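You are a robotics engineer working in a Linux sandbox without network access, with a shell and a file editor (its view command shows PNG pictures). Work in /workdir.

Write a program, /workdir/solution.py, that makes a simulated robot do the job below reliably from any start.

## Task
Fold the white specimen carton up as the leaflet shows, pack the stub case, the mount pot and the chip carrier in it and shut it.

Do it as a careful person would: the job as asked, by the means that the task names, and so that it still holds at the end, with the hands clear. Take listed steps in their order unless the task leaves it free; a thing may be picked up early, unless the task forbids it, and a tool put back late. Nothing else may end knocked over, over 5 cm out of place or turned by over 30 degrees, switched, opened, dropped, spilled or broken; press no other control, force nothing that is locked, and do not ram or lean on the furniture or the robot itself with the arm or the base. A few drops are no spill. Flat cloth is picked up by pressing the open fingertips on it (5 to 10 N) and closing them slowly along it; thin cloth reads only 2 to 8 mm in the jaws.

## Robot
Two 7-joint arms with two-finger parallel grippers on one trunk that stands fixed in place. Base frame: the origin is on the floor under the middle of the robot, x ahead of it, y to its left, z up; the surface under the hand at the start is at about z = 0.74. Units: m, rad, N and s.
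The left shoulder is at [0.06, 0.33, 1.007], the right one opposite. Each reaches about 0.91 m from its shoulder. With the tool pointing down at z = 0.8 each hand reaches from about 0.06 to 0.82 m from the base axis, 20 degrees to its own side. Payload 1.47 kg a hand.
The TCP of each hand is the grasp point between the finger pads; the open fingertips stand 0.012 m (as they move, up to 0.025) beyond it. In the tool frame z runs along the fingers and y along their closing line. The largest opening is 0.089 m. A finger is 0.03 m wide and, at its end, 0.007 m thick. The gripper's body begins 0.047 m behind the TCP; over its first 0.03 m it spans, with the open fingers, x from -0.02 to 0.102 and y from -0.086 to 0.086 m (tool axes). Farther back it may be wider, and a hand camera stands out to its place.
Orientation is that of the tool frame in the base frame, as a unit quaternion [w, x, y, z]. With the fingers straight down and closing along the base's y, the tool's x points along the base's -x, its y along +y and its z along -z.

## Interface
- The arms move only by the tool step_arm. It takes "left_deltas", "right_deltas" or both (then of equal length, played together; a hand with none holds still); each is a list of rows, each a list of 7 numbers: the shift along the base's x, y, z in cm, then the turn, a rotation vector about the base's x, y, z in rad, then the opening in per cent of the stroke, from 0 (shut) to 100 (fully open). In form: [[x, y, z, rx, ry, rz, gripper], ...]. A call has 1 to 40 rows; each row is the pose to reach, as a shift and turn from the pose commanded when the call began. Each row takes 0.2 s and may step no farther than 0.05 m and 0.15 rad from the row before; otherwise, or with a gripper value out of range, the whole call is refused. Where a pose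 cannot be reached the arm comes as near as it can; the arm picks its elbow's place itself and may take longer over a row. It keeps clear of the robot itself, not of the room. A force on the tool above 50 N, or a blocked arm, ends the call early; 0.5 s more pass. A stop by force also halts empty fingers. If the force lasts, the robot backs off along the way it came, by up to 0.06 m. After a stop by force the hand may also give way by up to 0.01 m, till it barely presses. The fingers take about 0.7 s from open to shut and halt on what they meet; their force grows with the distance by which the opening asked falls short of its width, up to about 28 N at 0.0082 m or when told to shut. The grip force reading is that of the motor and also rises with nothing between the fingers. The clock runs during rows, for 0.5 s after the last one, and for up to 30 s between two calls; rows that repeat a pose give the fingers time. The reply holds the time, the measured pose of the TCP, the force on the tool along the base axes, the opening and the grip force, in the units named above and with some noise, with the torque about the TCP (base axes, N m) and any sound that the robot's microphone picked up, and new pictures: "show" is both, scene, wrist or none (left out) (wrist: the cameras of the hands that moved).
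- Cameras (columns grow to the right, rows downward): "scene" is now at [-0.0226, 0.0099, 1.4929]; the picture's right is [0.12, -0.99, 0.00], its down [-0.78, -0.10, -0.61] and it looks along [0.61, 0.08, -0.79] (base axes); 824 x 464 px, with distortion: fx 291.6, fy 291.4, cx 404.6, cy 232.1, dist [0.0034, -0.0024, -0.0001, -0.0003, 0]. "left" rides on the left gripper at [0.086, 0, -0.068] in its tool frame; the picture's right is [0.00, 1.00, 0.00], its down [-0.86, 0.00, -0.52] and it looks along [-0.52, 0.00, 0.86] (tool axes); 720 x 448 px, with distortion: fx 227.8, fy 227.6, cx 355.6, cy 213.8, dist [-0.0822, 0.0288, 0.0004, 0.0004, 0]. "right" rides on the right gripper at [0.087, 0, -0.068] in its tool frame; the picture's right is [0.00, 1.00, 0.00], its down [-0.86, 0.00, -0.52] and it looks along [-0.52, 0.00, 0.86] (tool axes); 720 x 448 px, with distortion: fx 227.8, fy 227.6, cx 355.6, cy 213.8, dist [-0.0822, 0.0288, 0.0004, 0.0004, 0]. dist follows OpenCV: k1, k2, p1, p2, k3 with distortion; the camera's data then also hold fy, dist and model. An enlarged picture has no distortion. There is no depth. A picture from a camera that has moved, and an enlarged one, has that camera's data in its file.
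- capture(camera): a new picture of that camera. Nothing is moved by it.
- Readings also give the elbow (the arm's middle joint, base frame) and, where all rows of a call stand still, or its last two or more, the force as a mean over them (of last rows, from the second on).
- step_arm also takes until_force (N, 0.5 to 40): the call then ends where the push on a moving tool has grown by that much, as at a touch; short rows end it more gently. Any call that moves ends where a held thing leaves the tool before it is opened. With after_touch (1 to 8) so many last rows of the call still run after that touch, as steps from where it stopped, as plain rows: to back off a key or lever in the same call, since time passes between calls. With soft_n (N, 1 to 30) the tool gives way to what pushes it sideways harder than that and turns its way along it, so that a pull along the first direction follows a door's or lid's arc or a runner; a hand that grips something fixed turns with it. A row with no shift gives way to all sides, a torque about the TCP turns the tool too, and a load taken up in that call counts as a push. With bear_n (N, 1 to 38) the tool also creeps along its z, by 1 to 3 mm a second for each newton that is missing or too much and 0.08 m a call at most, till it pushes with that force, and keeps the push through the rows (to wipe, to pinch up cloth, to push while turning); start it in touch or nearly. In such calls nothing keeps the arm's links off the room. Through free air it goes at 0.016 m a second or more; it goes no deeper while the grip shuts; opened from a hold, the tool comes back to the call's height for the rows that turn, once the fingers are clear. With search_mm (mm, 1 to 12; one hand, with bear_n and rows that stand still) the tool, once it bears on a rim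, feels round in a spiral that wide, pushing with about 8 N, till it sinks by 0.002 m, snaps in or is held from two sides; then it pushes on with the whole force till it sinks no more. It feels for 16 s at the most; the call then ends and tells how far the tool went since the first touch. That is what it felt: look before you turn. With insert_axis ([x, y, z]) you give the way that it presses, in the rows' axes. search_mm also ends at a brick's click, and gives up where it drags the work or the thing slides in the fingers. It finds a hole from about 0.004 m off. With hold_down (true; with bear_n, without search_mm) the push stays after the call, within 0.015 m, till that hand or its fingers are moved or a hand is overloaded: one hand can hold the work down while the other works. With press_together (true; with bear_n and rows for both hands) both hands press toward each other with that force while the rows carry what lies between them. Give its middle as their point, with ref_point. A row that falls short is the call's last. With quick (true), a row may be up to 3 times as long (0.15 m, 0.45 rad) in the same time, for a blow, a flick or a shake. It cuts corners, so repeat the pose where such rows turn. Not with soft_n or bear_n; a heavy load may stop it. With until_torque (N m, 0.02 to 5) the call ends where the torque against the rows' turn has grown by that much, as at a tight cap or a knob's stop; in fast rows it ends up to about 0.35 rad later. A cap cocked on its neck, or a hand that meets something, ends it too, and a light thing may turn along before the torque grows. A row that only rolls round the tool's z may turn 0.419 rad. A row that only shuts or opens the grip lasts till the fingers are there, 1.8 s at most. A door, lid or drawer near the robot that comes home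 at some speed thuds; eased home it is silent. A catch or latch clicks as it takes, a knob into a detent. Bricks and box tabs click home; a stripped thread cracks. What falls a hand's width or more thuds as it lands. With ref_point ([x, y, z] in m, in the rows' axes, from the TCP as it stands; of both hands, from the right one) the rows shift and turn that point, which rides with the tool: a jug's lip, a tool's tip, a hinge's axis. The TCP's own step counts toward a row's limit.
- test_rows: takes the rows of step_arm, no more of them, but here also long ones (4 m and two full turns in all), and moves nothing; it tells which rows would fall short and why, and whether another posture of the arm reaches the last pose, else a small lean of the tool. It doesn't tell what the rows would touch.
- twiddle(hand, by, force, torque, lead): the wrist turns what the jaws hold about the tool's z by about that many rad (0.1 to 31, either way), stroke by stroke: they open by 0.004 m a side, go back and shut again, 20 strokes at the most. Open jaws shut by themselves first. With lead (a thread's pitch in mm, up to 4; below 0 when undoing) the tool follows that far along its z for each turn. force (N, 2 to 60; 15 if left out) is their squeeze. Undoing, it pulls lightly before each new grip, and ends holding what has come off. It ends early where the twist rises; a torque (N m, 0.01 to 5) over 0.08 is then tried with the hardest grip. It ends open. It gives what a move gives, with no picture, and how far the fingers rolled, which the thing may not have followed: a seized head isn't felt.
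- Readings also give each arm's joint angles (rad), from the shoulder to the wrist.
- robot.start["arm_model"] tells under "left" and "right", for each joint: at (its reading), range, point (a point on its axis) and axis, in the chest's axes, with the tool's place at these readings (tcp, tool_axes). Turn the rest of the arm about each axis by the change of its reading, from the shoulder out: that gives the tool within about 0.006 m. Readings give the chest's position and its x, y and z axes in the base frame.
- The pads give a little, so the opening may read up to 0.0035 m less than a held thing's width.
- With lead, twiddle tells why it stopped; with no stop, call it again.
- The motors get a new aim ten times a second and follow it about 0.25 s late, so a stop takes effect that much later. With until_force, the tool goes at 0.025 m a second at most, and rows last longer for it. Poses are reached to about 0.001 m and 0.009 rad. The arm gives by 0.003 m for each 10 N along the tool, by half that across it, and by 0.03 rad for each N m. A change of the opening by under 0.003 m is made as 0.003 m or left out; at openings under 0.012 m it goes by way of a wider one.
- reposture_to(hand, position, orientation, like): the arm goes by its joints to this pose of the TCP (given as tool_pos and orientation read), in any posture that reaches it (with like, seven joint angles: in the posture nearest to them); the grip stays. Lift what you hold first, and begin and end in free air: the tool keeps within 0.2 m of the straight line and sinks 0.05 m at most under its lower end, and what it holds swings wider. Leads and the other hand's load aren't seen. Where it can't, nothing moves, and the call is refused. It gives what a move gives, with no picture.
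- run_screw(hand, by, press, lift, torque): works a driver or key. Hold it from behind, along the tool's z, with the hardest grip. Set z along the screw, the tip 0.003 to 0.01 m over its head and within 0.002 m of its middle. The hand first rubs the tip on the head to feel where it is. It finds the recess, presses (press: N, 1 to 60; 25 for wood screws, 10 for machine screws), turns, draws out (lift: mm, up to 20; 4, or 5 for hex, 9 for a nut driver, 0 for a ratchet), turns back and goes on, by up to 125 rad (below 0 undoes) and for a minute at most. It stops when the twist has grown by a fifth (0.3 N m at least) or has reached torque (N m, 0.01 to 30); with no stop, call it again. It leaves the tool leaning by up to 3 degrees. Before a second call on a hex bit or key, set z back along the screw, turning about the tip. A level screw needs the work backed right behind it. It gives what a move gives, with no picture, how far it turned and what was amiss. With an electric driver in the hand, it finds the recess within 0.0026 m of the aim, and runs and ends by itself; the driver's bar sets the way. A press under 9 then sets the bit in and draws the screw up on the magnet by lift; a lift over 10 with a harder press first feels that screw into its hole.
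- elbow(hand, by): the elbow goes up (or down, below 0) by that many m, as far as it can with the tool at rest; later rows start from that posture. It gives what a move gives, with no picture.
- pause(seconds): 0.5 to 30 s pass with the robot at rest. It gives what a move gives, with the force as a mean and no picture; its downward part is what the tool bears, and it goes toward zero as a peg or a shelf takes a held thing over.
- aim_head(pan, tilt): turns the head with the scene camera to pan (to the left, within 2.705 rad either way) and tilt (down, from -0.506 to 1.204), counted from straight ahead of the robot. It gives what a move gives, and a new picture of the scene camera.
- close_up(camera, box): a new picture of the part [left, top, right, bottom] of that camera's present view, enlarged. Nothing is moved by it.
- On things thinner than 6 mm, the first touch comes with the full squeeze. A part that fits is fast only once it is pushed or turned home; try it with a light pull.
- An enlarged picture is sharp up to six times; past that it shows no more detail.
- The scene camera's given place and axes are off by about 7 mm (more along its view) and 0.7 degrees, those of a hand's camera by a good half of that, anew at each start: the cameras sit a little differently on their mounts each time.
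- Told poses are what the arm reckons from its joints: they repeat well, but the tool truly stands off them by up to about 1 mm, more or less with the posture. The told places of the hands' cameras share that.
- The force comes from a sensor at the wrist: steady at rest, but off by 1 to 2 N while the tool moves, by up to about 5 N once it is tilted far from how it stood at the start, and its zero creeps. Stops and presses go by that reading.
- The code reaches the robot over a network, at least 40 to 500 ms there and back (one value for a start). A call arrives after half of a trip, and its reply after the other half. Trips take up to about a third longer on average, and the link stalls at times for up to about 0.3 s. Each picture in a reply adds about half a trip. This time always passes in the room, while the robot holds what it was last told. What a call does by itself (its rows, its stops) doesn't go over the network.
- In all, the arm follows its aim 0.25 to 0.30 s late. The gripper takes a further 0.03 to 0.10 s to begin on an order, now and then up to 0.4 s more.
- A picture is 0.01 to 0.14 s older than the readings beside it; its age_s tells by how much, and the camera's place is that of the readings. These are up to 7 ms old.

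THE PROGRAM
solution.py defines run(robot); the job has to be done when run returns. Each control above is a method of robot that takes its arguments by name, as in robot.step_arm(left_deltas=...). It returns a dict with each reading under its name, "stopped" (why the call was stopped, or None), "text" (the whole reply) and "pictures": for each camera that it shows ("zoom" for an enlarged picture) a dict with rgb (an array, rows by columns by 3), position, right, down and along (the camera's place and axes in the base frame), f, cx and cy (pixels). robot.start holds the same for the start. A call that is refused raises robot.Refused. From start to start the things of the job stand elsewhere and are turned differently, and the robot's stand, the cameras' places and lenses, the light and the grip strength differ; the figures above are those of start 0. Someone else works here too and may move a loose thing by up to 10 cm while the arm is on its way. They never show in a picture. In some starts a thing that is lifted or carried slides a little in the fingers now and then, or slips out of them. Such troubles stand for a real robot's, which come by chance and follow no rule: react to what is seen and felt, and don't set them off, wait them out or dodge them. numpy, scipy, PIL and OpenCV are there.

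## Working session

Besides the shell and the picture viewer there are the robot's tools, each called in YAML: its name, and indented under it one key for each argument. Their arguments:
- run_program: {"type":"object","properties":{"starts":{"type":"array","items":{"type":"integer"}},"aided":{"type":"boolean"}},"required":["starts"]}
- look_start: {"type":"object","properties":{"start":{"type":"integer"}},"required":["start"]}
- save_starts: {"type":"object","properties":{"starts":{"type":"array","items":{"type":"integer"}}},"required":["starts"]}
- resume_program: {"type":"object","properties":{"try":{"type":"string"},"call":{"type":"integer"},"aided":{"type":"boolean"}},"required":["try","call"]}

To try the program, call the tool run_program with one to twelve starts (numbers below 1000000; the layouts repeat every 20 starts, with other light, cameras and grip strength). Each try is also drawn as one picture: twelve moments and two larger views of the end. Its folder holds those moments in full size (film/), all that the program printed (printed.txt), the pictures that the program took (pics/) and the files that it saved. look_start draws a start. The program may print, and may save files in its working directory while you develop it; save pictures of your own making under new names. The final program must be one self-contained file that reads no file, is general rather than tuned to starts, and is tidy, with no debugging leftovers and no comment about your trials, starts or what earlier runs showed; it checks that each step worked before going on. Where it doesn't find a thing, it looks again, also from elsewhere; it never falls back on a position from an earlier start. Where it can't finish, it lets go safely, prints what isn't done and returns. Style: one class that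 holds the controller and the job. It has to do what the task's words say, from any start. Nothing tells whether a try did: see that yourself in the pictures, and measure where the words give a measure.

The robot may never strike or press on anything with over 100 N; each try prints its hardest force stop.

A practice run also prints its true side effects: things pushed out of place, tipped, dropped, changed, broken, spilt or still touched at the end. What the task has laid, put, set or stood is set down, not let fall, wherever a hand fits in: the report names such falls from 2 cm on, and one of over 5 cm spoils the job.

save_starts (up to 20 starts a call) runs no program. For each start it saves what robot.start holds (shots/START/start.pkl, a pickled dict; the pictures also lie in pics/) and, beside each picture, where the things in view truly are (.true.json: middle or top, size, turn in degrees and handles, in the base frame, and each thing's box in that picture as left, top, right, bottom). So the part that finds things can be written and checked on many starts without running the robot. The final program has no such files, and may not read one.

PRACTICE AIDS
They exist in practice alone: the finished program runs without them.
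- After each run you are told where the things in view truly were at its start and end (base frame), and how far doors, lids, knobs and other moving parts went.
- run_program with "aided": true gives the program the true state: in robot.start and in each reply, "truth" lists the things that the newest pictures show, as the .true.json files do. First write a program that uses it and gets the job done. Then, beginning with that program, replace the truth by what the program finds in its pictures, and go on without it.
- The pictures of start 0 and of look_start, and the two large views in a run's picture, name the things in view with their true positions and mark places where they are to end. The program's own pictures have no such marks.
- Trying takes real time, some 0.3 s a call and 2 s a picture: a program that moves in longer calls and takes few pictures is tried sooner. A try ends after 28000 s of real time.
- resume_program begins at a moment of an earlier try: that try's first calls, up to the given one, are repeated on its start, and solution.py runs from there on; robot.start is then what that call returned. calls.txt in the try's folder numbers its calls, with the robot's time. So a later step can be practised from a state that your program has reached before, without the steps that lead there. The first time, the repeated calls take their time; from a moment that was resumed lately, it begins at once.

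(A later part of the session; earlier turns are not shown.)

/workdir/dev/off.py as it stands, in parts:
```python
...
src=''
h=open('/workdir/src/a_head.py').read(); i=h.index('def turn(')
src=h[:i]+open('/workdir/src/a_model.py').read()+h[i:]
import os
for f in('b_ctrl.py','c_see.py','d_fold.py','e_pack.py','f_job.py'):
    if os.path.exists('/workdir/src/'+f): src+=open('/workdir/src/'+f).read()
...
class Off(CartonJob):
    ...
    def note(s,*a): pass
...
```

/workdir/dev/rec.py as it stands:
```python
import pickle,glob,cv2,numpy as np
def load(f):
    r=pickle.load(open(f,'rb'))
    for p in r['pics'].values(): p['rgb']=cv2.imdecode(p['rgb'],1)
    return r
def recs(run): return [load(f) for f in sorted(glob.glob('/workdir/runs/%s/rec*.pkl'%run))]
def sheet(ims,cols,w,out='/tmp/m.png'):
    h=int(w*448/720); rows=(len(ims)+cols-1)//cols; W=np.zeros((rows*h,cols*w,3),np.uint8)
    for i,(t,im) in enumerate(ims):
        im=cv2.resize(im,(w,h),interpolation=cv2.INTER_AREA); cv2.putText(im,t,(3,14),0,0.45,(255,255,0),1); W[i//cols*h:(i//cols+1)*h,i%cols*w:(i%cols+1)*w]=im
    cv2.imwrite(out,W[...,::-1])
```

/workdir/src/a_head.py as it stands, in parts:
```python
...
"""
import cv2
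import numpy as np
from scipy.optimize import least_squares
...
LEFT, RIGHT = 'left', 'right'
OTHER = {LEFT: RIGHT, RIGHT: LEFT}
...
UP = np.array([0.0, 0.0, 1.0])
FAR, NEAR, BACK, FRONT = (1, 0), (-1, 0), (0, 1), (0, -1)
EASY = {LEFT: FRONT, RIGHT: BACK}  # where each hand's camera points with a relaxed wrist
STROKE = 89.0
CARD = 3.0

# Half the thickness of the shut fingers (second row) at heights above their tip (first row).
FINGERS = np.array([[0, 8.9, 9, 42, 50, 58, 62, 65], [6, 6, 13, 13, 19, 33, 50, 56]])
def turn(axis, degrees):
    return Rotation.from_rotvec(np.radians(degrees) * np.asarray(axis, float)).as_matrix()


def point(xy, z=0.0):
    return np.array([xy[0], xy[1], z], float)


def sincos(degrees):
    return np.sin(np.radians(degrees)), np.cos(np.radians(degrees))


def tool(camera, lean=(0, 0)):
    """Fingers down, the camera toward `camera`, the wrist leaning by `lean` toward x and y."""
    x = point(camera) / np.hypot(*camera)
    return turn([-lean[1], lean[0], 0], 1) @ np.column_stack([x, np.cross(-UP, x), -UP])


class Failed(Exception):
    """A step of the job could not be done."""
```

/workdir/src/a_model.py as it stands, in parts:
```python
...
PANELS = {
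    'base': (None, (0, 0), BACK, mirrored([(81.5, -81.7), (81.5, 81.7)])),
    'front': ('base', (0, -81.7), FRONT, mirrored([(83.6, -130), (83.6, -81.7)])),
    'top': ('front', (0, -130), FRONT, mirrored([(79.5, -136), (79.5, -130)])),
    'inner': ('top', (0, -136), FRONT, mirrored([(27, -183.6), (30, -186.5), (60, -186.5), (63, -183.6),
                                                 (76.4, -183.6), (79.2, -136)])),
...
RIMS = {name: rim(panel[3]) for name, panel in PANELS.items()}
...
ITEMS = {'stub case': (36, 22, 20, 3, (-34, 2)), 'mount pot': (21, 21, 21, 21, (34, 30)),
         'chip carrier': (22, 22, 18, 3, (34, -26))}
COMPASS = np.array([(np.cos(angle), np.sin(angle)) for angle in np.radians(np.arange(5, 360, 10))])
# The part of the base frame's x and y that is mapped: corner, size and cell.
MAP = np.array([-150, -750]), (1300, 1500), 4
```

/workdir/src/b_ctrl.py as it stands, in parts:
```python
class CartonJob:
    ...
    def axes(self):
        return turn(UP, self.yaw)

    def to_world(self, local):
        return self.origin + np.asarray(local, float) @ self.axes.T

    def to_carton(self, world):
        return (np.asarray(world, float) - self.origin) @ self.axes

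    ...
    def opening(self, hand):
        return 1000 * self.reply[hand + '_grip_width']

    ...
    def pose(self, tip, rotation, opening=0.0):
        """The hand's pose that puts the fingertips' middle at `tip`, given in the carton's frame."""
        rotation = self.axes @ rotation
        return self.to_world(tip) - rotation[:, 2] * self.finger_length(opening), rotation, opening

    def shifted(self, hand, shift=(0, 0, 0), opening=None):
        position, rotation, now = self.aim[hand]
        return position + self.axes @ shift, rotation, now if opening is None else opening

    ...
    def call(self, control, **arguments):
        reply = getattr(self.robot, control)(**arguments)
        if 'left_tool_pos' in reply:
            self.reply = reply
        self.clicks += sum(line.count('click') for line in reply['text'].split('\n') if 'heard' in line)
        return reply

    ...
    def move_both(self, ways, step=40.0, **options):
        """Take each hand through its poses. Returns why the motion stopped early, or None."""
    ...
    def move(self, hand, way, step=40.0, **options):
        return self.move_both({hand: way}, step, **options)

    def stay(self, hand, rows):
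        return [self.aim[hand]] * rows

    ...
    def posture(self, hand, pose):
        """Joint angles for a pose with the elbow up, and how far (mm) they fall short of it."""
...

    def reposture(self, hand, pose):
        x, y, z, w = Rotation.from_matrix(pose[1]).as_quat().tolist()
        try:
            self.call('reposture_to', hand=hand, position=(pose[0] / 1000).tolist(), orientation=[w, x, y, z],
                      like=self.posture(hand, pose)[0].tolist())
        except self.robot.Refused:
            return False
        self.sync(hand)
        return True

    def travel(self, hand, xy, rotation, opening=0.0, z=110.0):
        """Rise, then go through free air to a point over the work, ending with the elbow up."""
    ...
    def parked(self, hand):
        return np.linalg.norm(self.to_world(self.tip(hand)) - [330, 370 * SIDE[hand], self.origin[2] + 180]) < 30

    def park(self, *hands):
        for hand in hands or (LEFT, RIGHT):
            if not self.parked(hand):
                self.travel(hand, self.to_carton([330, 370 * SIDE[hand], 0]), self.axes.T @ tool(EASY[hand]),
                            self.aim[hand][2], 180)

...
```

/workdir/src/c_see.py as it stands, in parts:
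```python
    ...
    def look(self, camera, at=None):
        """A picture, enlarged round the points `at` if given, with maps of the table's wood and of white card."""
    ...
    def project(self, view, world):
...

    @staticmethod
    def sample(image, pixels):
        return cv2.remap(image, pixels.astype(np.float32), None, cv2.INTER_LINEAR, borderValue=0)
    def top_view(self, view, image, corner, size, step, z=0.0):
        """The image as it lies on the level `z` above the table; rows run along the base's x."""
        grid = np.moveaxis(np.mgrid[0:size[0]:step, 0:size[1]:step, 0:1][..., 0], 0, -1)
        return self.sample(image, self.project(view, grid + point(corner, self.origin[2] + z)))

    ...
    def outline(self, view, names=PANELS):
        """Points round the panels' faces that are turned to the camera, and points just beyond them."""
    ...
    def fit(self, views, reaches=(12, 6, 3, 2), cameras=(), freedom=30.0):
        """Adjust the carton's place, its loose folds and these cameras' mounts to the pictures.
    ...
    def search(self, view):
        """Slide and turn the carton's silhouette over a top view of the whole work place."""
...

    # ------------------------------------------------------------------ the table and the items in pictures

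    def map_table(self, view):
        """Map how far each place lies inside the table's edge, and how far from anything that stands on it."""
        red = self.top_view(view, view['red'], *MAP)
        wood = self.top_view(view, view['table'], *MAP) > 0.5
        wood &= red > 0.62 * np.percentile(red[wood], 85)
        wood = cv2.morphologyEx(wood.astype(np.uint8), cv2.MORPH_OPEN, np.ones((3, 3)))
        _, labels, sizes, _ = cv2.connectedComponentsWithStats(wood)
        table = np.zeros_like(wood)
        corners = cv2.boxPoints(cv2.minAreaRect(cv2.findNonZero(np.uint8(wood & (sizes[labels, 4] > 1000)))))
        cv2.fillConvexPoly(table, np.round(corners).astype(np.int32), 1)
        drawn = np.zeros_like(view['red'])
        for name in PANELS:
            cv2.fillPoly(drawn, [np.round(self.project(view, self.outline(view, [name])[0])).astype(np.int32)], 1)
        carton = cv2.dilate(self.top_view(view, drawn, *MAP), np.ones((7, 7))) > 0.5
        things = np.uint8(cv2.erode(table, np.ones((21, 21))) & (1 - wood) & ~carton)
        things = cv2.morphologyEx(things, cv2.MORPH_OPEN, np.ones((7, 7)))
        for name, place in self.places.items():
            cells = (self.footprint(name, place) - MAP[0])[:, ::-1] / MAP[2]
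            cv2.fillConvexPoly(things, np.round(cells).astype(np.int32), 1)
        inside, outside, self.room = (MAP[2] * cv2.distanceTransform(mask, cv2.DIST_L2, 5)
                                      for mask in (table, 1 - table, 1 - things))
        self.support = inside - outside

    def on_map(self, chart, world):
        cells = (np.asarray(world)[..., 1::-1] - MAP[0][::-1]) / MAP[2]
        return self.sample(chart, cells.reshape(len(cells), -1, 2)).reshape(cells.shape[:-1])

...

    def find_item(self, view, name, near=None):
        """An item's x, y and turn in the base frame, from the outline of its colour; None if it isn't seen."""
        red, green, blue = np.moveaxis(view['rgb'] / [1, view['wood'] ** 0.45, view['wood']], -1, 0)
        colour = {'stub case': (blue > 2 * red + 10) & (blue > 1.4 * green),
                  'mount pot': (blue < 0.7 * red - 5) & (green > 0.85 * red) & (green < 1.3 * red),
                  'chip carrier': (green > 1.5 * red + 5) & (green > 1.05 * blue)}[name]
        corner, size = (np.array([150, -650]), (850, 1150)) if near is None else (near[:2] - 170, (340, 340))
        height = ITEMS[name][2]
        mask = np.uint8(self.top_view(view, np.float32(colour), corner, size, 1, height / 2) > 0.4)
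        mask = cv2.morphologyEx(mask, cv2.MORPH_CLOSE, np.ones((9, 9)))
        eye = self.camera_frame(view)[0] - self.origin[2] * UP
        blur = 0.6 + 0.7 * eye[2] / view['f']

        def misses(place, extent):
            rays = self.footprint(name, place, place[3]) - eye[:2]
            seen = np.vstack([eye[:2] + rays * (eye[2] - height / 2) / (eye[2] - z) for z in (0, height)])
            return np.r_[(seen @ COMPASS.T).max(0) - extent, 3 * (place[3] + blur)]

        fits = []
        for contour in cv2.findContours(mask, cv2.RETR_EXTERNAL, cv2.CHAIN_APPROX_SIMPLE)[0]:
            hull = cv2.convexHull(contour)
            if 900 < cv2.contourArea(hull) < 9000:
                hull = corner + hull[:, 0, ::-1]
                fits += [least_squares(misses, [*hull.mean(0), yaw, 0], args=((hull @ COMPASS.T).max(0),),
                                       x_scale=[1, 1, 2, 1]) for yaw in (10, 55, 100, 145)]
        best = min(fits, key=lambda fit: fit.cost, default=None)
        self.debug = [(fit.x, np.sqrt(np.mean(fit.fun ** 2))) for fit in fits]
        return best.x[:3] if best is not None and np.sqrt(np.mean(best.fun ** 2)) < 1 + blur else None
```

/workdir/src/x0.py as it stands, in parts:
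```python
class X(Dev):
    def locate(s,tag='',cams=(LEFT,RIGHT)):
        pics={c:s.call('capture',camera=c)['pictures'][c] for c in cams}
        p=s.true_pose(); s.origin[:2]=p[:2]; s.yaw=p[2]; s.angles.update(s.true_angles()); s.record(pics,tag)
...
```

View /tmp/m.png

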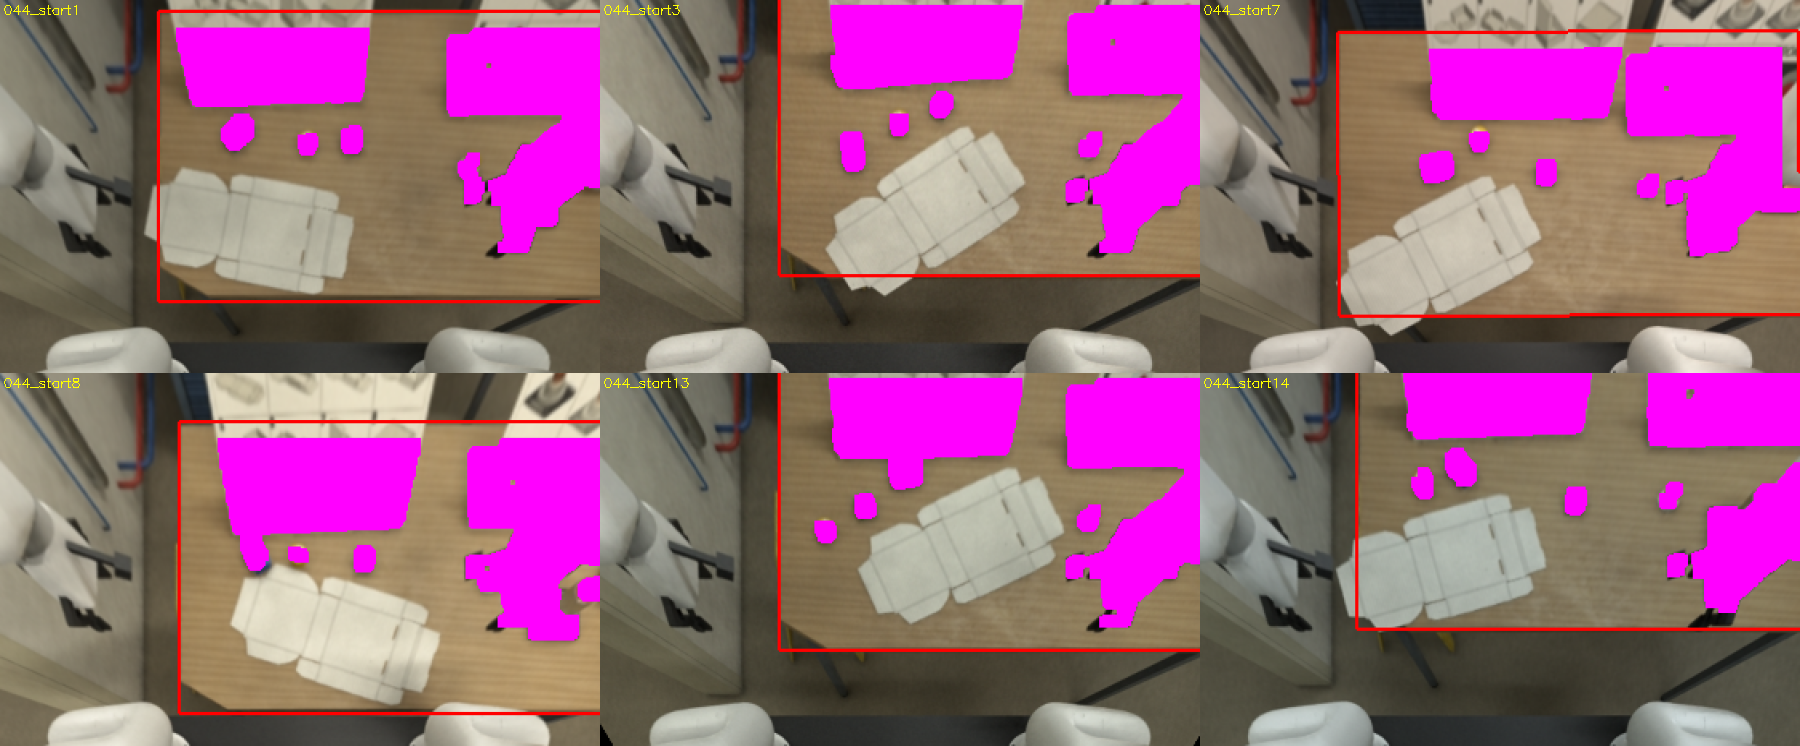

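```bash
cd /workdir; for r in 8 13 1; do echo == $r; sed -E 's/ L\[.*\| / /; s/ (ns|fs|nfe|ffe|nbe|fbe|fw|wt|iw|bw|lid|lf|nw|fwg)[=~]-?[0-9]+//g' runs/044_start$r/log.txt | grep -v -E "deep|eased" | cut -c1-60 | paste -sd'|' | sed 's/  */ /g'; done; grep -h "touch" runs/044_*/log.txt | cut -c1-90 | head -8; grep -h -E "reach|other arm" runs/044_*/log.txt | cut -c1-150 | sort | uniq -c; tail -qn2 runs/044_*/log.txt | grep -v real| sed -E 's/ L\[.*\| / /'
```

```text
== 8
touch c12 t22 0,-0,0.0 t0 |touch c14 t25 0,-0,-0.1 t0 |pressed c15 t27 0,-0,-0.1 t0 |dragged c16 t33 -3,-4,-4.4 t0 |up c17 t36 -6,-3,-3.8 t0 |far side c55 t112 -1,1,0.1 t0|near side c78 t164 -0,0,-0.3 t0|ear c95 t199 0,0,0.0 t0|ear c103 t218 0,0,0.0 t0|ear c122 t257 2,-0,-0.5 t0|ear c130 t278 -2,0,0.4 t0|front up c155 t329 0,1,0.2 t0|squared c159 t354 0,0,0.0 t0|tilted c161 t362 0,1,-0.2 t0| !stop stopped in row 12 (right hand): the held thing left |150 c163 t366 -0,0,-0.0 t0| !stop stopped in row 5 (right hand): the held thing left t| !stop stopped in row 12 (right hand): the held thing left |p11 c175 t390 -0,-0,-0.2 t0|z13 9.2 28 c176 t392 -0,-0,-0.2 t0|z16 9.2 28 c177 t393 -0,-0,-0.0 t0|z20 9.2 28 c178 t395 -0,0,0.1 t1|z12 9.2 28 c179 t397 0,0,0.0 t0|z5 9.2 28 c180 t399 0,0,0.2 t0|loose c181 t403 1,0,0.1 t0|z13 9.2 28 c182 t405 -0,0,0.1 t1|z16 9.2 28 c183 t407 -1,0,-0.4 t1|z20 9.7 28 c184 t408 -1,-0,-0.5 t2|z12 9.2 28 c185 t410 -1,-0,-0.3 t0|z5 9.2 28 c186 t413 -0,0,0.2 t0|loose c187 t415 -0,0,0.2 t0|seated c190 t423 -0,0,0.1 t0|clicked 0 c202 t442 0,0,0.0 t0|EXC c202 t442 0,0,0.0 t0|Traceback (most recent call last):| File "solution.py", line 615, in run| s.fold_sides(); s.fold_ears(); s.fold_front(); s.fold_li| ~~~~~~~~~~~~^^| File "solution.py", line 467, in fold_front| self.click_tabs()| ~~~~~~~~~~~~~~~^^|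 File "solution.py", line 460, in click_tabs| raise Failed('the tabs did not click')|<run_path>.Failed: the tabs did not click||real 1154.1926012039185
== 13
touch c12 t21 0,-1,-0.0 t0 |touch c14 t24 1,-1,0.1 t0 |pressed c15 t26 2,-2,0.1 t0 |dragged c16 t32 20,-15,4.9 t0 |up c17 t35 14,-12,3.7 t0 |far side c55 t112 -2,2,-0.4 t0|near side c78 t164 -1,-0,0.2 t0|ear c95 t199 -1,-0,-0.1 t0|ear c103 t219 0,-0,-0.0 t0|ear c122 t257 2,0,-0.3 t0|ear c130 t277 -2,0,0.6 t0|front up c155 t330 0,1,0.0 t0|squared c159 t341 0,0,0.0 t0|tilted c161 t349 1,3,0.5 t0|150 c162 t352 1,3,0.5 t0|p11 c172 t374 0,0,0.0 t0|z13 0.0 23 c173 t376 0,0,0.0 t0|z16 0.0 22 c174 t377 -0,-0,0.0 t0|z20 0.0 23 c175 t379 0,-0,0.0 t0|z12 0.0 23 c176 t381 0,-0,0.0 t0|z5 0.0 23 c177 t383 0,-0,0.0 t0|loose c178 t385 0,-0,0.0 t0|z13 0.0 23 c179 t388 0,-0,0.0 t0|z16 0.0 23 c180 t389 0,-0,0.0 t0|z20 0.0 22 c181 t392 0,-0,0.0 t0|z12 0.0 23 c182 t394 0,-0,0.0 t0|z5 0.0 22 c183 t396 0,-0,0.0 t0|loose c184 t398 0,-0,0.0 t0|seated c187 t406 -2,2,-0.0 t0|clicked 0 c199 t426 1,-0,0.0 t0|EXC c199 t426 1,-0,0.0 t0|Traceback (most recent call last):| File "solution.py", line 615, in run| s.fold_sides(); s.fold_ears(); s.fold_front(); s.fold_li| ~~~~~~~~~~~~^^| File "solution.py", line 467, in fold_front| self.click_tabs()| ~~~~~~~~~~~~~~~^^| File "solution.py", line 460, in click_tabs| raise Failed('the tabs did not click')|<run_path>.Failed: the tabs did not click||real 1070.3044118881226
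== 1
touch c12 t19 0,0,0.0 t0 |touch c14 t22 0,0,0.1 t0 |pressed c15 t23 1,0,0.1 t0 |dragged c16 t29 8,14,-1.6 t0 |up c17 t32 5,11,-1.1 t0 |far side c55 t98 -0,-0,0.0 t0|near side c78 t142 0,0,-0.6 t0|ear c95 t171 -1,0,-0.1 t0|ear c103 t188 0,0,0.1 t0|ear c122 t221 3,-1,-0.4 t0|ear c130 t238 -2,1,0.5 t0|front up c155 t282 -0,1,-0.2 t0|squared c159 t291 0,0,0.0 t0|tilted c161 t298 -0,1,0.0 t0|150 c162 t302 0,-1,0.0 t0| !stop stopped in row 12 (right hand): the held thing left |p11 c173 t321 -0,-0,0.1 t0|z13 9.2 27 c174 t323 -0,-0,0.1 t0|z16 9.2 27 c175 t324 -0,-0,0.1 t0|z20 9.2 27 c176 t326 -0,-0,-0.3 t0|z12 9.2 27 c177 t328 -1,-0,-0.3 t0|z5 9.2 27 c178 t329 -0,-0,-0.3 t0|loose c179 t332 -0,-0,-0.3 t0|z13 9.7 16 c180 t334 -1,-0,-0.2 t1|z16 9.7 16 c181 t335 -1,-0,-0.2 t1|z20 10.0 17 c182 t336 -1,-0,-0.4 t2|z12 9.7 16 c183 t338 -1,-0,-0.2 t1|z5 9.7 17 c184 t340 -1,-0,-0.1 t0|loose c185 t342 -1,-0,-0.1 t0|seated c188 t349 -1,-0,-0.1 t0| ! heard: click, click|clicked 2 c200 t364 1,0,0.1 t0|far wing c221 t410 0,-1,0.3 t0|near wing c244 t457 -0,-0,0.2 t0|flap c267 t501 -1,-1,0.2 t0|lid raised c286 t536 0,2,-0.4 t0|back up c289 t548 0,1,0.0 t0|lid 70 c290 t552 0,1,0.0 t0|rolled c291 t556 0,1,0.0 t0|lid 84 c292 t558 0,1,0.0 t0|lid 90 c294 t564 0,2,-0.5 t0|end c300 t574 0,0,0.0 t0|real 1515.0683772563934
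touch       c12 t19 L[1,241,2] F[1,0,0] w0 R[0,-160,110] F[0,0,0] w0 | 0,0,0.0 t0 
touch       c14 t22 L[0,240,2] F[0,0,0] w0 R[0,-160,2] F[0,0,2] w0 | 0,0,0.1 t0 
touch       c12 t21 L[0,239,3] F[0,0,1] w0 R[-1,-160,111] F[1,1,0] w0 | 0,-1,-0.0 t0 
touch       c14 t24 L[0,239,3] F[0,0,0] w0 R[0,-159,3] F[0,0,1] w0 | 1,-1,0.1 t0 
touch       c12 t17 L[0,240,2] F[0,0,1] w0 R[0,-160,110] F[0,0,0] w0 | -0,-0,-0.1 t0 
touch       c14 t19 L[0,240,2] F[0,0,1] w0 R[0,-160,3] F[0,0,1] w0 | 1,-0,-0.0 t0 
touch       c12 t18 L[1,240,3] F[0,0,0] w0 R[0,-161,110] F[0,0,0] w0 | 0,-1,-0.0 t0 
touch       c14 t21 L[1,240,3] F[0,0,0] w0 R[0,-160,2] F[0,0,0] w0 | 1,-1,0.0 t0 
end         c300 t574 0,0,0.0 t0 ns=89 fs~89 nfe=90 ffe=90 nbe=92 fbe~92 fw=89 wt=89 iw=90 bw=88 lid~93 lf=87 nw=89 fwg~92


end         c317 t600 0,0,0.0 t0 ns=89 fs=89 nfe=90 ffe=90 nbe=104 fbe~96 fw=89 wt=87 iw=92 bw~21 lid~110 lf=71 nw=90 fwg~-34
```

```bash
cd /workdir/src; python3 - <<'P'
s=open('c_see.py').read()
a=s.index("    def map_table(self, view):"); b=s.index("    def on_map(")
s=s[:a]+'''    def map_table(self, view):
        """Map how far each place lies inside the table's edge, and how far from what else stands on it."""
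        red = self.top_view(view, view['red'], *MAP)
        wood = self.top_view(view, view['table'], *MAP) > 0.5
        wood &= red > 0.62 * np.percentile(red[wood], 85)
        wood = cv2.morphologyEx(wood.astype(np.uint8), cv2.MORPH_OPEN, np.ones((3, 3)))
        _, labels, sizes, _ = cv2.connectedComponentsWithStats(wood)
        table = np.zeros_like(wood)
        corners = cv2.boxPoints(cv2.minAreaRect(cv2.findNonZero(np.uint8(wood & (sizes[labels, 4] > 1000)))))
        cv2.fillConvexPoly(table, np.round(corners).astype(np.int32), 1)
        shapes = [self.outline(view, [name])[0] for name in PANELS]
        shapes += [np.vstack([self.footprint(name, place, z=self.origin[2] + z) for z in (0, ITEMS[name][2])])
                   for name, place in self.places.items()]
        drawn = np.zeros_like(view['red'])
        for shape in shapes:
            cv2.fillConvexPoly(drawn, cv2.convexHull(np.round(self.project(view, shape)).astype(np.int32)), 1)
        known = cv2.dilate(self.top_view(view, drawn, *MAP), np.ones((7, 7))) > 0.5
        things = np.uint8(cv2.erode(table, np.ones((21, 21))) & (1 - wood) & ~known)
        things = cv2.morphologyEx(things, cv2.MORPH_OPEN, np.ones((7, 7)))
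        middle = cv2.erode(table, np.ones((75, 75)))  # grown again with round corners, as corners may be cut off
        outside, self.room = (MAP[2] * cv2.distanceTransform(1 - mask, cv2.DIST_L2, 5) for mask in (middle, things))
        self.support = 37 * MAP[2] - outside

'''+s[b:]
a=s.index("    @staticmethod\n    def footprint"); b=s.index("    def find_item(")
s=s[:a]+'''    def clearance(self, world, but=None):
        """How far these points are from the items and from what else stands on the table."""
        room = self.on_map(self.room, world)
        for name, place in self.places.items():
            if name != but:
                half_length, half_width, _, radius, _ = ITEMS[name]
                local = np.abs((world[..., :2] - place[:2]) @ turn(UP, place[2])[:2, :2])
                beyond = np.maximum(local - [half_length - radius, half_width - radius], 0)
                room = np.minimum(room, np.linalg.norm(beyond, axis=-1) - radius)
        return room

    @staticmethod
    def footprint(name, place, margin=0.0, z=0.0):
        """Points round an item that stands at x, y and turn."""
        half_length, half_width, _, radius, _ = ITEMS[name]
        points = np.sign(COMPASS) * [half_length - radius, half_width - radius] + (radius + margin) * COMPASS
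        return point(place, z) + points @ turn(UP, place[2])[:, :2].T

'''+s[b:]
s=s.replace("rays = self.footprint(name, place, place[3]) - eye[:2]","rays = self.footprint(name, place, place[3])[:, :2] - eye[:2]")
s=s.replace('''    # ------------------------------------------------------------------ the table and the items in pictures
''','''    def locate(self, reaches=(12, 6, 3, 2)):
        """Find the carton again with the cameras of the hands that are over it."""
        views = [self.look(hand) for hand in (LEFT, RIGHT) if not self.parked(hand)]
        before = self.origin.copy(), self.yaw, dict(self.angles)
        if self.fit(views, reaches) < 0.5:
            self.origin, self.yaw, self.angles = before
            raise Failed('the carton is not where it was')
        return views

    # ------------------------------------------------------------------ the table and the items in pictures
''')
open('c_see.py','w').write(s)

s=open('a_model.py').read()
s+='''
# Points of the carton that have to lie on the table, and points round it where the fingers need room.
BEARING = np.array([(-100, -78), (-100, 78), (-90, 220), (0, 345), (0, -200)])
ELBOW_ROOM = np.array([(140, y) for y in range(-139, 140, 20)] + [(161, -15), (161, 0), (161, 15), (147, 205), (147, 220),
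                      (147, 235), (117, 180), (117, 260), (78, 283), (60, 322), (0, 355), (0, -215), (80, -184)])

# Corners of the hand, from the fingertips' middle along the tool's axes: the gripper's body, its camera and its drive.
HULL = np.array([(x, sign * y, -height) for x, y, height in ((-20, 86, 67), (25, 86, 67), (108, 25, 83), (-65, 35, 107))
                 for sign in (1, -1)])
'''
open('a_model.py','w').write(s.replace("cell.\nMAP = np.array([-150, -750]), (1300, 1500), 4\n\n\n","cell.\nMAP = np.array([-150, -750]), (1300, 1500), 4\n\n")+"\n\n")
P
tail -15 a_model.py | cat -A | cut -c1-80 | tail -16
cat > e_pack.py <<'P'

    # ------------------------------------------------------------------ packing

    def seek(self, name):
        """Look for an item all over the table, enlarged and then from above the carton."""
        self.park()
        self.look('scene')
        region = np.array([(self.origin[0] + x, y, self.origin[2]) for x in (-80, 340) for y in (-300, 340)])
        place = self.find_item(self.look('scene', region), name)
        for hand, y in ((LEFT, 180), (RIGHT, -80)):
            if place is None:
                self.travel(hand, (40, y), tool(NEAR, (-10, 0)), z=200)
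                place = self.find_item(self.look(hand), name)
                self.park(hand)
        if place is None:
            raise Failed(f'the {name} is not seen')
        self.places[name] = place

    def choose_grasp(self, name, hands):
        """The hand and its rotation (in the carton's frame) that take an item with most room to spare."""
        place = self.places[name]
        half_length, half_width, _, radius, _ = ITEMS[name]
        tip = point(self.to_carton(point(place)), GRIP)
        fingers = np.array([(x, sign * y, 0) for x in (-15, 0, 15) for y in (half_width + 5, half_width + 21)
                            for sign in (1, -1)])
        options = []
        for spin in range(0, 360, 15 if radius == half_width else 90 if half_length == half_width else 180):
            camera = turn(UP, place[2] - self.yaw + spin)[:2, 0]
            for lean in range(-28, 29, 4):
                rotation = tool(camera, lean * camera)
                hull = tip + HULL @ rotation.T
                walls = np.maximum(np.abs(hull[:, 0]) - 85, hull[:, 2] - 52)
                gaps = np.r_[self.clearance(self.to_world(tip + fingers @ rotation.T), name),
                             self.on_map(self.room, self.to_world(hull)), walls]
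                for hand in hands:
                    away = np.linalg.norm(place[:2] - 1000 * (self.chest + self.arms[hand]['point'][0])[:2])
                    if camera @ EASY[hand] > -0.3:
                        options.append((np.maximum(0, 8 - gaps).max() * 10 + abs(lean) + away / 15
                                        - 5 * camera @ EASY[hand], hand, rotation))
        for _, hand, rotation in sorted(options, key=lambda option: option[0]):
            if self.reaches(hand, self.pose(tip, rotation, 2 * half_width)):
                return hand, rotation
        raise Failed(f'the {name} is out of reach')

    def pick(self, name, hand):
        """Come over an item, following it if it has been moved, and lift it. Returns the hand's rotation."""
        width = 2 * ITEMS[name][1]

        def over(z, opening=width + 18):
            return self.pose(point(self.to_carton(point(self.places[name])), z), rotation, opening)

        rotation = self.choose_grasp(name, [hand])[1]
        for z in (110, 55, 55, 55):
            self.move(hand, [self.shifted(hand, UP * max(0, z - self.tip(hand)[2])), over(z)], step=25)
            before = self.places[name]
            place = self.find_item(self.look(hand), name, before)
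            if place is None:
                raise Failed(f'the {name} is not where it was')
            self.places[name] = place
            self.note('seen %s' % np.round(place - before))
            rotation = self.choose_grasp(name, [hand])[1]
            if np.linalg.norm(place[:2] - before[:2]) > 15:
                self.move(hand, [self.shifted(hand, UP * (110 - z)), over(110)], step=25)
            elif z < 100:
                break
        self.move(hand, [over(55), over(30)], step=10)
        if self.move(hand, [over(GRIP)], until_force=8):
            raise Failed(f'the fingers do not get round the {name}')
        self.move(hand, [over(GRIP, width)] + [(*over(GRIP, width)[:2], width - 9)] * 3)
        self.note('gripped')
        self.check_grip(name, hand)
        self.move(hand, [self.shifted(hand, UP * 72)], step=12)
        return rotation

    def check_grip(self, name, hand):
        if abs(self.opening(hand) - 2 * ITEMS[name][1] + 1) > 5:
            raise Failed(f'the {name} is not in the fingers')

    def set_down(self, name, hand, xy):
        """Lower the item in the hand till it stands, and leave it. Returns the fingertips' height there."""
        self.move(hand, [self.shifted(hand, point(xy, self.tip(hand)[2]) - self.tip(hand))], step=15)
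        self.move(hand, [self.shifted(hand, UP * (GRIP - 4 - self.tip(hand)[2]))], until_force=5)
        height = self.tip(hand)[2]
        self.note('down')
        self.move(hand, [self.shifted(hand, opening=2 * ITEMS[name][1] + 8)] * 3)
        self.move(hand, [self.shifted(hand, UP * rise) for rise in (25, 100 - height)], step=12)
        return height

    def is_packed(self, name):
        rim = self.to_carton(self.footprint(name, self.places[name]))
        return np.abs(rim[:, 0]).max() < 71 and -66 < rim[:, 1].min() and rim[:, 1].max() < 71

    def pack(self, name):
        slot = ITEMS[name][4]
        if name not in self.places:
            self.seek(name)
        if self.is_packed(name):
            return
        hand = self.choose_grasp(name, (LEFT, RIGHT))[0]
        self.park(OTHER[hand])
        self.travel(hand, slot, tool(EASY[hand]), 2 * ITEMS[name][1] + 18)
        self.locate()
        rotation = self.pick(name, hand)
        lean = np.degrees(np.arcsin(rotation[2, 0]))
        tips, facing, _ = self.pose(point(slot, GRIP + 72), tool(EASY[hand], -lean * np.array(EASY[hand])),
                                    self.opening(hand))
        self.move(hand, [(tips, facing, self.aim[hand][2])], step=20)
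        self.note('carried')
        self.check_grip(name, hand)
        self.locate()
        self.set_down(name, hand, slot)
        self.places[name] = self.find_item(self.look(hand), name, self.to_world(point(slot)))
        if self.places[name] is None or not self.is_packed(name):
            raise Failed(f'the {name} is not in its place')
        self.note('packed')
P
cat > ../dev/t6.py <<'P'
from off import *
import json
s=Off()
for n in range(20):
    T={t['name']:t for t in json.load(open('/workdir/shots/%d/pics/000_scene.true.json'%n))} if 0 else None
    J=json.load(open('/workdir/shots/%d/pics/000_scene.true.json'%n)); 
    if n==0: print(type(J), J.keys() if isinstance(J,dict) else J[0])
    break
t=time.time(); print(s.posture(LEFT,(np.array([760,100,770.]),tool(FRONT)))[1],time.time()-t)
for az in range(0,360,45):
    c=(np.cos(np.radians(az)),np.sin(np.radians(az)))
    o=[]
    for lean in(0,10,20,28):
        d=next(d for d in range(690,860,4) if s.posture(LEFT,(np.array([60+d,330,748.])-tool(c,(-lean,0))[:,2]*22,tool(c,(-lean,0))))[1]>2) if az in(0,270) else 0
        o.append(d)
    if az in(0,270): print(az,o)
P
cd ../dev; python3 t6.py
```

```text
$
# The part of the base frame's x and y that is mapped: corner, size and cell.$
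MAP = np.array([-150, -750]), (1300, 1500), 4$
$
$
# Points of the carton that have to lie on the table, and points round it where 
BEARING = np.array([(-100, -78), (-100, 78), (-90, 220), (0, 345), (0, -200)])$
ELBOW_ROOM = np.array([(140, y) for y in range(-139, 140, 20)] + [(161, -15), (1
                      (147, 235), (117, 180), (117, 260), (78, 283), (60, 322), 
$
# Corners of the hand, from the fingertips' middle along the tool's axes: the gr
HULL = np.array([(x, sign * y, -height) for x, y, height in ((-20, 86, 67), (25,
                 for sign in (1, -1)])$
$
$
<class 'dict'> dict_keys(['time_s', 'things'])
11.931467468129531 0.049178361892700195
0 [730, 774, 814, 842]
270 [730, 774, 814, 842]
```

```bash
cd /workdir/src; python3 - <<'P'
s=open('a_model.py').read()
a=s.index("\n\n# Points of the carton that have")
s=s[:a]+'''
# Points of the carton that have to lie on the table, and points round it where the fingers need room.
BEARING = np.array([(-100, -78), (-100, 78), (-90, 220), (0, 345), (0, -200)])
WORK_ROOM = np.array([(140, y) for y in range(-139, 140, 20)] + [(161, y) for y in (-15, 0, 15)]
                     + [(147, y) for y in (205, 220, 235)]
                     + [(117, 180), (117, 260), (78, 283), (60, 322), (0, 355), (0, -215), (80, -184)])

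# Corners of the gripper's body, its camera and its drive, from the fingertips along the tool's axes.
HULL = np.array([(x, sign * y, -height) for sign in (1, -1)
                 for x, y, height in ((-20, 86, 67), (25, 86, 67), (108, 25, 83), (-65, 35, 107))])


'''
open('a_model.py','w').write(s)
s=open('a_head.py').read()
s=s.replace("CARD = 3.0\n","CARD = 3.0\nGRIP = 7.0  # height of the fingertips over an item's bottom\n")
open('a_head.py','w').write(s)
s=open('b_ctrl.py').read()
s=s.replace('''    def reposture(self, hand, pose):''','''    def reaches(self, hand, pose):
        """Whether the arm reaches a pose and the air above it with a little to spare."""
        away = point(pose[0] - 1000 * (self.chest + self.arms[hand]['point'][0]))
        return self.posture(hand, (pose[0] + 6 * away / np.linalg.norm(away) + 100 * UP, pose[1]))[1] < 1

    def reposture(self, hand, pose):''')
open('b_ctrl.py','w').write(s)
s=open('e_pack.py').read()
s=s.replace('''            for lean in range(-28, 29, 4):
                rotation = tool(camera, lean * camera)
''','''            for lean, tilt in product(range(-24, 25, 4), (0, -3, 3, -6, 6)):
                rotation = tool(camera, lean * camera + tilt * camera[::-1] * [-1, 1])
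''').replace("+ abs(lean) + away / 15","+ abs(lean) + 4 * abs(tilt) + away / 15")
s=s.replace('''        for _, hand, rotation in sorted(options, key=lambda option: option[0]):
            if self.reaches(hand, self.pose(tip, rotation, 2 * half_width)):
''','''        for cost, hand, rotation in sorted(options, key=lambda option: option[0]):
            if self.reaches(hand, self.pose(tip, rotation, 2 * half_width)):
                self.debug = cost
''')
open('e_pack.py','w').write(s)
s=open('a_head.py').read()
s=s.replace('import cv2\n','from itertools import product\n\nimport cv2\n')
open('a_head.py','w').write(s)
P
cat > f_job.py <<'P'

    # ------------------------------------------------------------------ getting ready

    def find_carton(self):
        """Search the whole table with the arms aside, from other angles too if need be."""
        self.park()
        for pan in (0.0, 0.3, -0.3):
            self.call('aim_head', pan=pan, tilt=0.95)
            view = self.look('scene')
            self.search(view)
            if self.fit([view], (6, 3, 2)) > 0.45:
                return view
        raise Failed('the carton is not seen')

    def calibrate(self):
        """Feel the table's height, then learn from the flat blank how the cameras really sit."""
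        self.travel(RIGHT, (0, 0), tool(BACK))
        self.move(RIGHT, [self.pose([0, 0, 35], tool(BACK))])
        if not self.move(RIGHT, [self.pose([0, 0, -35], tool(BACK))], until_force=3):
            raise Failed('the table is not felt')
        if abs(self.tip(RIGHT)[2] - CARD + 1) > 3:
            self.origin[2] += self.tip(RIGHT)[2] - CARD + 1
        self.note('table')
        views = []
        for camera in (BACK, FAR, FRONT):
            self.travel(RIGHT, (0, -100), tool(camera), z=120)
            self.travel(LEFT, (0, 230), tool(camera), z=120)
            views += [self.look(LEFT), self.look(RIGHT)]
        self.park()
        views.append(self.look('scene'))
        if self.fit(views, (24, 12, 6, 3, 2), (LEFT, RIGHT, 'scene')) < 0.7:
            self.mounts = {camera: np.zeros(6) for camera in self.mounts}
            raise Failed('the pictures of the blank do not agree')

    def survey(self):
        """With the arms aside, find the items and map the table."""
        self.park()
        view = self.look('scene')
        region = np.array([(self.origin[0] + x, y, self.origin[2]) for x in (-80, 340) for y in (-300, 340)])
        enlarged = self.look('scene', region)
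        for name in ITEMS:
            place = self.find_item(enlarged, name)
            if place is not None:
                self.places[name] = place
        self.map_table(view)

    def drawbacks(self, poses):
        """For poses (x, y, turn) of the carton: how badly it would lie for folding, and what it sweeps on the way."""
        def carried(points, poses):
            s, c = sincos(poses[:, 2:])
            return np.stack([poses[:, :1] + c * points[:, 0] - s * points[:, 1],
                             poses[:, 1:2] + s * points[:, 0] + c * points[:, 1]], -1)

        now = np.r_[self.origin[:2], self.yaw]
        rim = np.vstack([points[0, ::8, :2] for points in RIMS.values()])
        overhang = np.maximum(0, 10 - self.on_map(self.support, carried(BEARING, poses))).max(1)
        crowding = np.maximum(0, 10 - self.clearance(carried(WORK_ROOM, poses))).max(1)
        sweeping = np.max([np.maximum(0, 2 - self.clearance(carried(rim, now + u * (poses - now)))).max(1)
                           for u in (0.2, 0.4, 0.6, 0.8)], axis=0)
        stretch = (np.abs((poses - [440, -95, 0]) / [85, 55, 8]) ** 3).sum(1)
        return overhang / 3 + crowding + stretch + sweeping / 5

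    def drag(self, goal):
        """Slide the carton over the table with a finger of each hand pressed on it."""
        rotation = tool(FAR)
        left = max(range(150, 241, 15),
                   key=lambda y: y + 9 * min(15, self.on_map(self.support, self.to_world([[0, y, 0]]))[0]))
        spots = {LEFT: (0, left), RIGHT: (0, -160 if self.angles['front'] < 10 else -20)}
        for hand, spot in spots.items():
            self.travel(hand, spot, rotation)
        self.locate()
        for hand, spot in spots.items():
            self.move(hand, [self.pose(point(spot, 12), rotation)])
            self.move(hand, [self.pose(point(spot, -5), rotation)], until_force=2)
        push = dict(bear_n=18, insert_axis=[0, 0, -1])
        self.move_both({hand: self.stay(hand, 5) for hand in spots}, **push)
        tips, ways = {hand: self.tip(hand) for hand in spots}, {hand: [] for hand in spots}
        for *self.origin[:2], self.yaw in np.linspace(np.r_[self.origin[:2], self.yaw], goal, 25)[[*range(1, 25), -1]]:
            for hand in spots:
                ways[hand].append(self.pose(tips[hand], rotation))
        self.move_both(ways, **push)
        self.move_both({hand: [self.shifted(hand, rise * UP) for rise in (15, 110)] for hand in spots}, step=12)
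        self.note('dragged')
        self.locate((40, 24, 12, 6, 3, 2))

    def lay_out(self):
        """Bring the carton to where it lies well on the table with room round it, in reach of both hands."""
        self.survey()
        poses = np.mgrid[330:561:6, -170:-15:8, -12:13:3].reshape(3, -1).T.astype(float)
        for _ in range(3):
            costs = self.drawbacks(np.vstack([poses, np.r_[self.origin[:2], self.yaw]]))
            self.note('costs %.1f %.1f %s' % (costs[-1], costs.min(), poses[costs[:-1].argmin()]))
            if costs[-1] < costs.min() + 1.5:
                break
            self.drag(poses[costs.argmin()])
P
cat > ../dev/t6.py <<'P'
from off import *
import json
ims=[]
for n in range(20):
    s=Off(); st=pickle.load(open('/workdir/shots/%d/start.pkl'%n,'rb')); s.pics=st['pictures']; s.arms=st['arm_model']
    T={t['name']:t for t in json.load(open('/workdir/shots/%d/pics/000_scene.true.json'%n))['things']}
    for c in('left','right'): T.update({t['name']:t for t in json.load(open('/workdir/shots/%d/pics/000_%s.true.json'%(n,c)))['things']})
    c=T['white specimen carton']; s.origin[:2]=1000*np.array(c['centre'][:2]); s.yaw=c['yaw']; p0=np.r_[s.origin[:2],s.yaw]
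    s.places={k:np.r_[1000*np.array(T[k]['centre'][:2]),T[k].get('yaw',0)] for k in ITEMS if k in T}
    v=s.look('scene'); s.map_table(v); s.room[:]=500
    t=time.time(); poses=np.mgrid[330:561:6,-170:-15:8,-12:13:3].reshape(3,-1).T.astype(float); C=s.drawbacks(np.vstack([poses,p0])); g=poses[C[:-1].argmin()]; t=time.time()-t
    s.origin[:2]=g[:2]; s.yaw=g[2]
    o='%2d %s -> %s c%.1f (%.1f) sup%.0f room%.0f t%.1f'%(n,p0.round(),g,C.min(),C[-1],s.on_map(s.support,s.to_world(np.c_[BEARING,[0]*5])).min(),s.clearance(s.to_world(np.c_[WORK_ROOM,0*WORK_ROOM[:,0]])).min(),t)
    for k in s.places:
        t=time.time()
        try:
            h,R=s.choose_grasp(k,(LEFT,RIGHT)); o+=' | %s az%.0f lean%.0f,%.0f c%.0f t%.0f'%(h[0],np.degrees(np.arctan2(R[1,0],R[0,0])),np.degrees(np.arcsin(R[2,0])),np.degrees(np.arcsin(R[2,1])),s.debug,time.time()-t)
        except Failed as e: o+=' | '+str(e)
    print(o,flush=True)
P
cd ../dev; python3 t6.py
```

```text
 0 [503. -10.   0.] -> [ 480. -114.   -3.] c0.2 (9.6) sup12 room59 t1.0 | l az-99 lean-0,-6 c68 t1 | r az57 lean8,-0 c53 t3 | r az57 lean0,0 c42 t0
 1 [428.  57. -11.] -> [438. -98.   0.] c0.0 (38.3) sup64 room29 t0.8 | l az-45 lean0,0 c39 t0 | r az92 lean0,0 c39 t0 | r az96 lean0,0 c37 t0
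 2 [467.  82.  20.] -> [438. -98.   0.] c0.0 (60.3) sup50 room10 t0.8 | l az-125 lean0,0 c34 t0 | l az-94 lean0,0 c38 t0 | r az92 lean0,0 c35 t0
 3 [ 518. -119.   33.] -> [444. -74.   3.] c0.1 (76.8) sup10 room11 t0.8 | l az-177 lean0,0 c40 t0 | l az-85 lean4,0 c47 t1 | r az50 lean4,0 c48 t0
 4 [ 440. -132.    3.] -> [402. -98.   0.] c0.1 (15.0) sup80 room10 t0.9 | l az-9 lean0,0 c35 t0 | r az91 lean0,0 c34 t0 | r az81 lean0,0 c34 t0
 5 [477.   3.  23.] -> [438. -98.   0.] c0.0 (34.1) sup112 room12 t0.8 | l az-2 lean0,0 c39 t0 | l az-85 lean0,0 c33 t0 | l az-52 lean0,0 c39 t0
 6 [ 506. -143.   16.] -> [438. -98.   0.] c0.0 (9.1) sup16 room70 t0.9 | l az-135 lean0,0 c41 t0 | r az97 lean0,0 c41 t0 | r az52 lean0,0 c42 t0
 7 [402.  92.  27.] -> [396. -74.   3.] c0.2 (100.0) sup58 room13 t0.9 | l az-82 lean0,0 c32 t0 | l az-86 lean0,0 c39 t0 | r az89 lean0,0 c32 t0
 8 [ 347. -154.  -17.] -> [360. -98.   3.] c0.9 (39.2) sup64 room13 t0.9 | l az-152 lean0,0 c33 t0 | l az-89 lean0,0 c34 t0 | r az87 lean0,0 c29 t0
 9 [355. -35. -12.] -> [ 372. -130.    3.] c0.8 (19.7) sup34 room10 t0.7 | l az-14 lean0,0 c37 t0 | l az-84 lean0,0 c28 t0 | l az-121 lean0,0 c32 t0
10 [463.   0.  25.] -> [444. -98.   0.] c0.0 (67.2) sup10 room30 t0.8 | r az83 lean0,0 c38 t0 | l az-57 lean4,0 c48 t1 | r az30 lean4,0 c50 t0
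11 [368. 107.  13.] -> [360. -74.   0.] c0.9 (75.9) sup70 room14 t1.0 | l az-154 lean0,0 c35 t0 | l az-97 lean0,0 c37 t0 | r az107 lean0,0 c30 t0
12 [556. -89.   9.] -> [474. -98.   0.] c0.1 (17.1) sup12 room78 t0.9 | l az-9 lean8,0 c105 t0 | r az70 lean4,-0 c47 t1 | r az82 lean24,3 c83 t3
13 [ 603. -215.   25.] -> [438. -98.   0.] c0.0 (48.0) sup12 room30 t1.0 | l az-81 lean24,0 c70 t2 | l az-85 lean0,0 c33 t0 | l az-67 lean0,0 c39 t0
14 [551.  79.  15.] -> [486. -98.   0.] c0.2 (72.5) sup12 room34 t1.1 | l az-139 lean-12,0 c58 t1 | l az-97 lean0,0 c40 t0 | r az88 lean0,0 c38 t0
15 [375.   7.  15.] -> [402. -98.   0.] c0.1 (23.0) sup56 room13 t1.0 | l az-40 lean0,0 c29 t0 | l az-89 lean0,0 c33 t0 | r az107 lean0,0 c35 t0
16 [379. -17.  -3.] -> [372. -74.   0.] c0.6 (4.8) sup71 room11 t1.0 | l az-79 lean0,0 c34 t0 | l az-90 lean0,0 c29 t0 | r az91 lean0,0 c30 t0
17 [550. -48.   7.] -> [444. -98.   0.] c0.0 (3.5) sup14 room104 t1.0 | l az-154 lean0,0 c45 t0 | l az-62 lean8,0 c53 t4 | r az40 lean8,-0 c54 t1
18 [382. -23.   9.] -> [414. -90.   0.] c0.0 (21.7) sup31 room17 t1.1 | l az-60 lean0,0 c35 t0 | r az88 lean0,0 c26 t0 | r az105 lean0,0 c34 t0
19 [368.  39.   3.] -> [ 402. -106.    3.] c0.2 (18.9) sup116 room13 t1.0 | l az-97 lean0,0 c27 t0 | l az-85 lean0,0 c30 t0 | l az-90 lean0,0 c33 t0
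```

```bash
cd /workdir; ls runs/001*/pics runs/002*/pics 2>/dev/null | head -30; ls pics | head
```

```text
runs/002_start0/pics:
000_left.json
000_left.png
000_right.json
000_right.png
000_scene.json
000_scene.png
001_zoom.json
001_zoom.png
002_zoom.json
002_zoom.png
003_zoom.json
003_zoom.png
```

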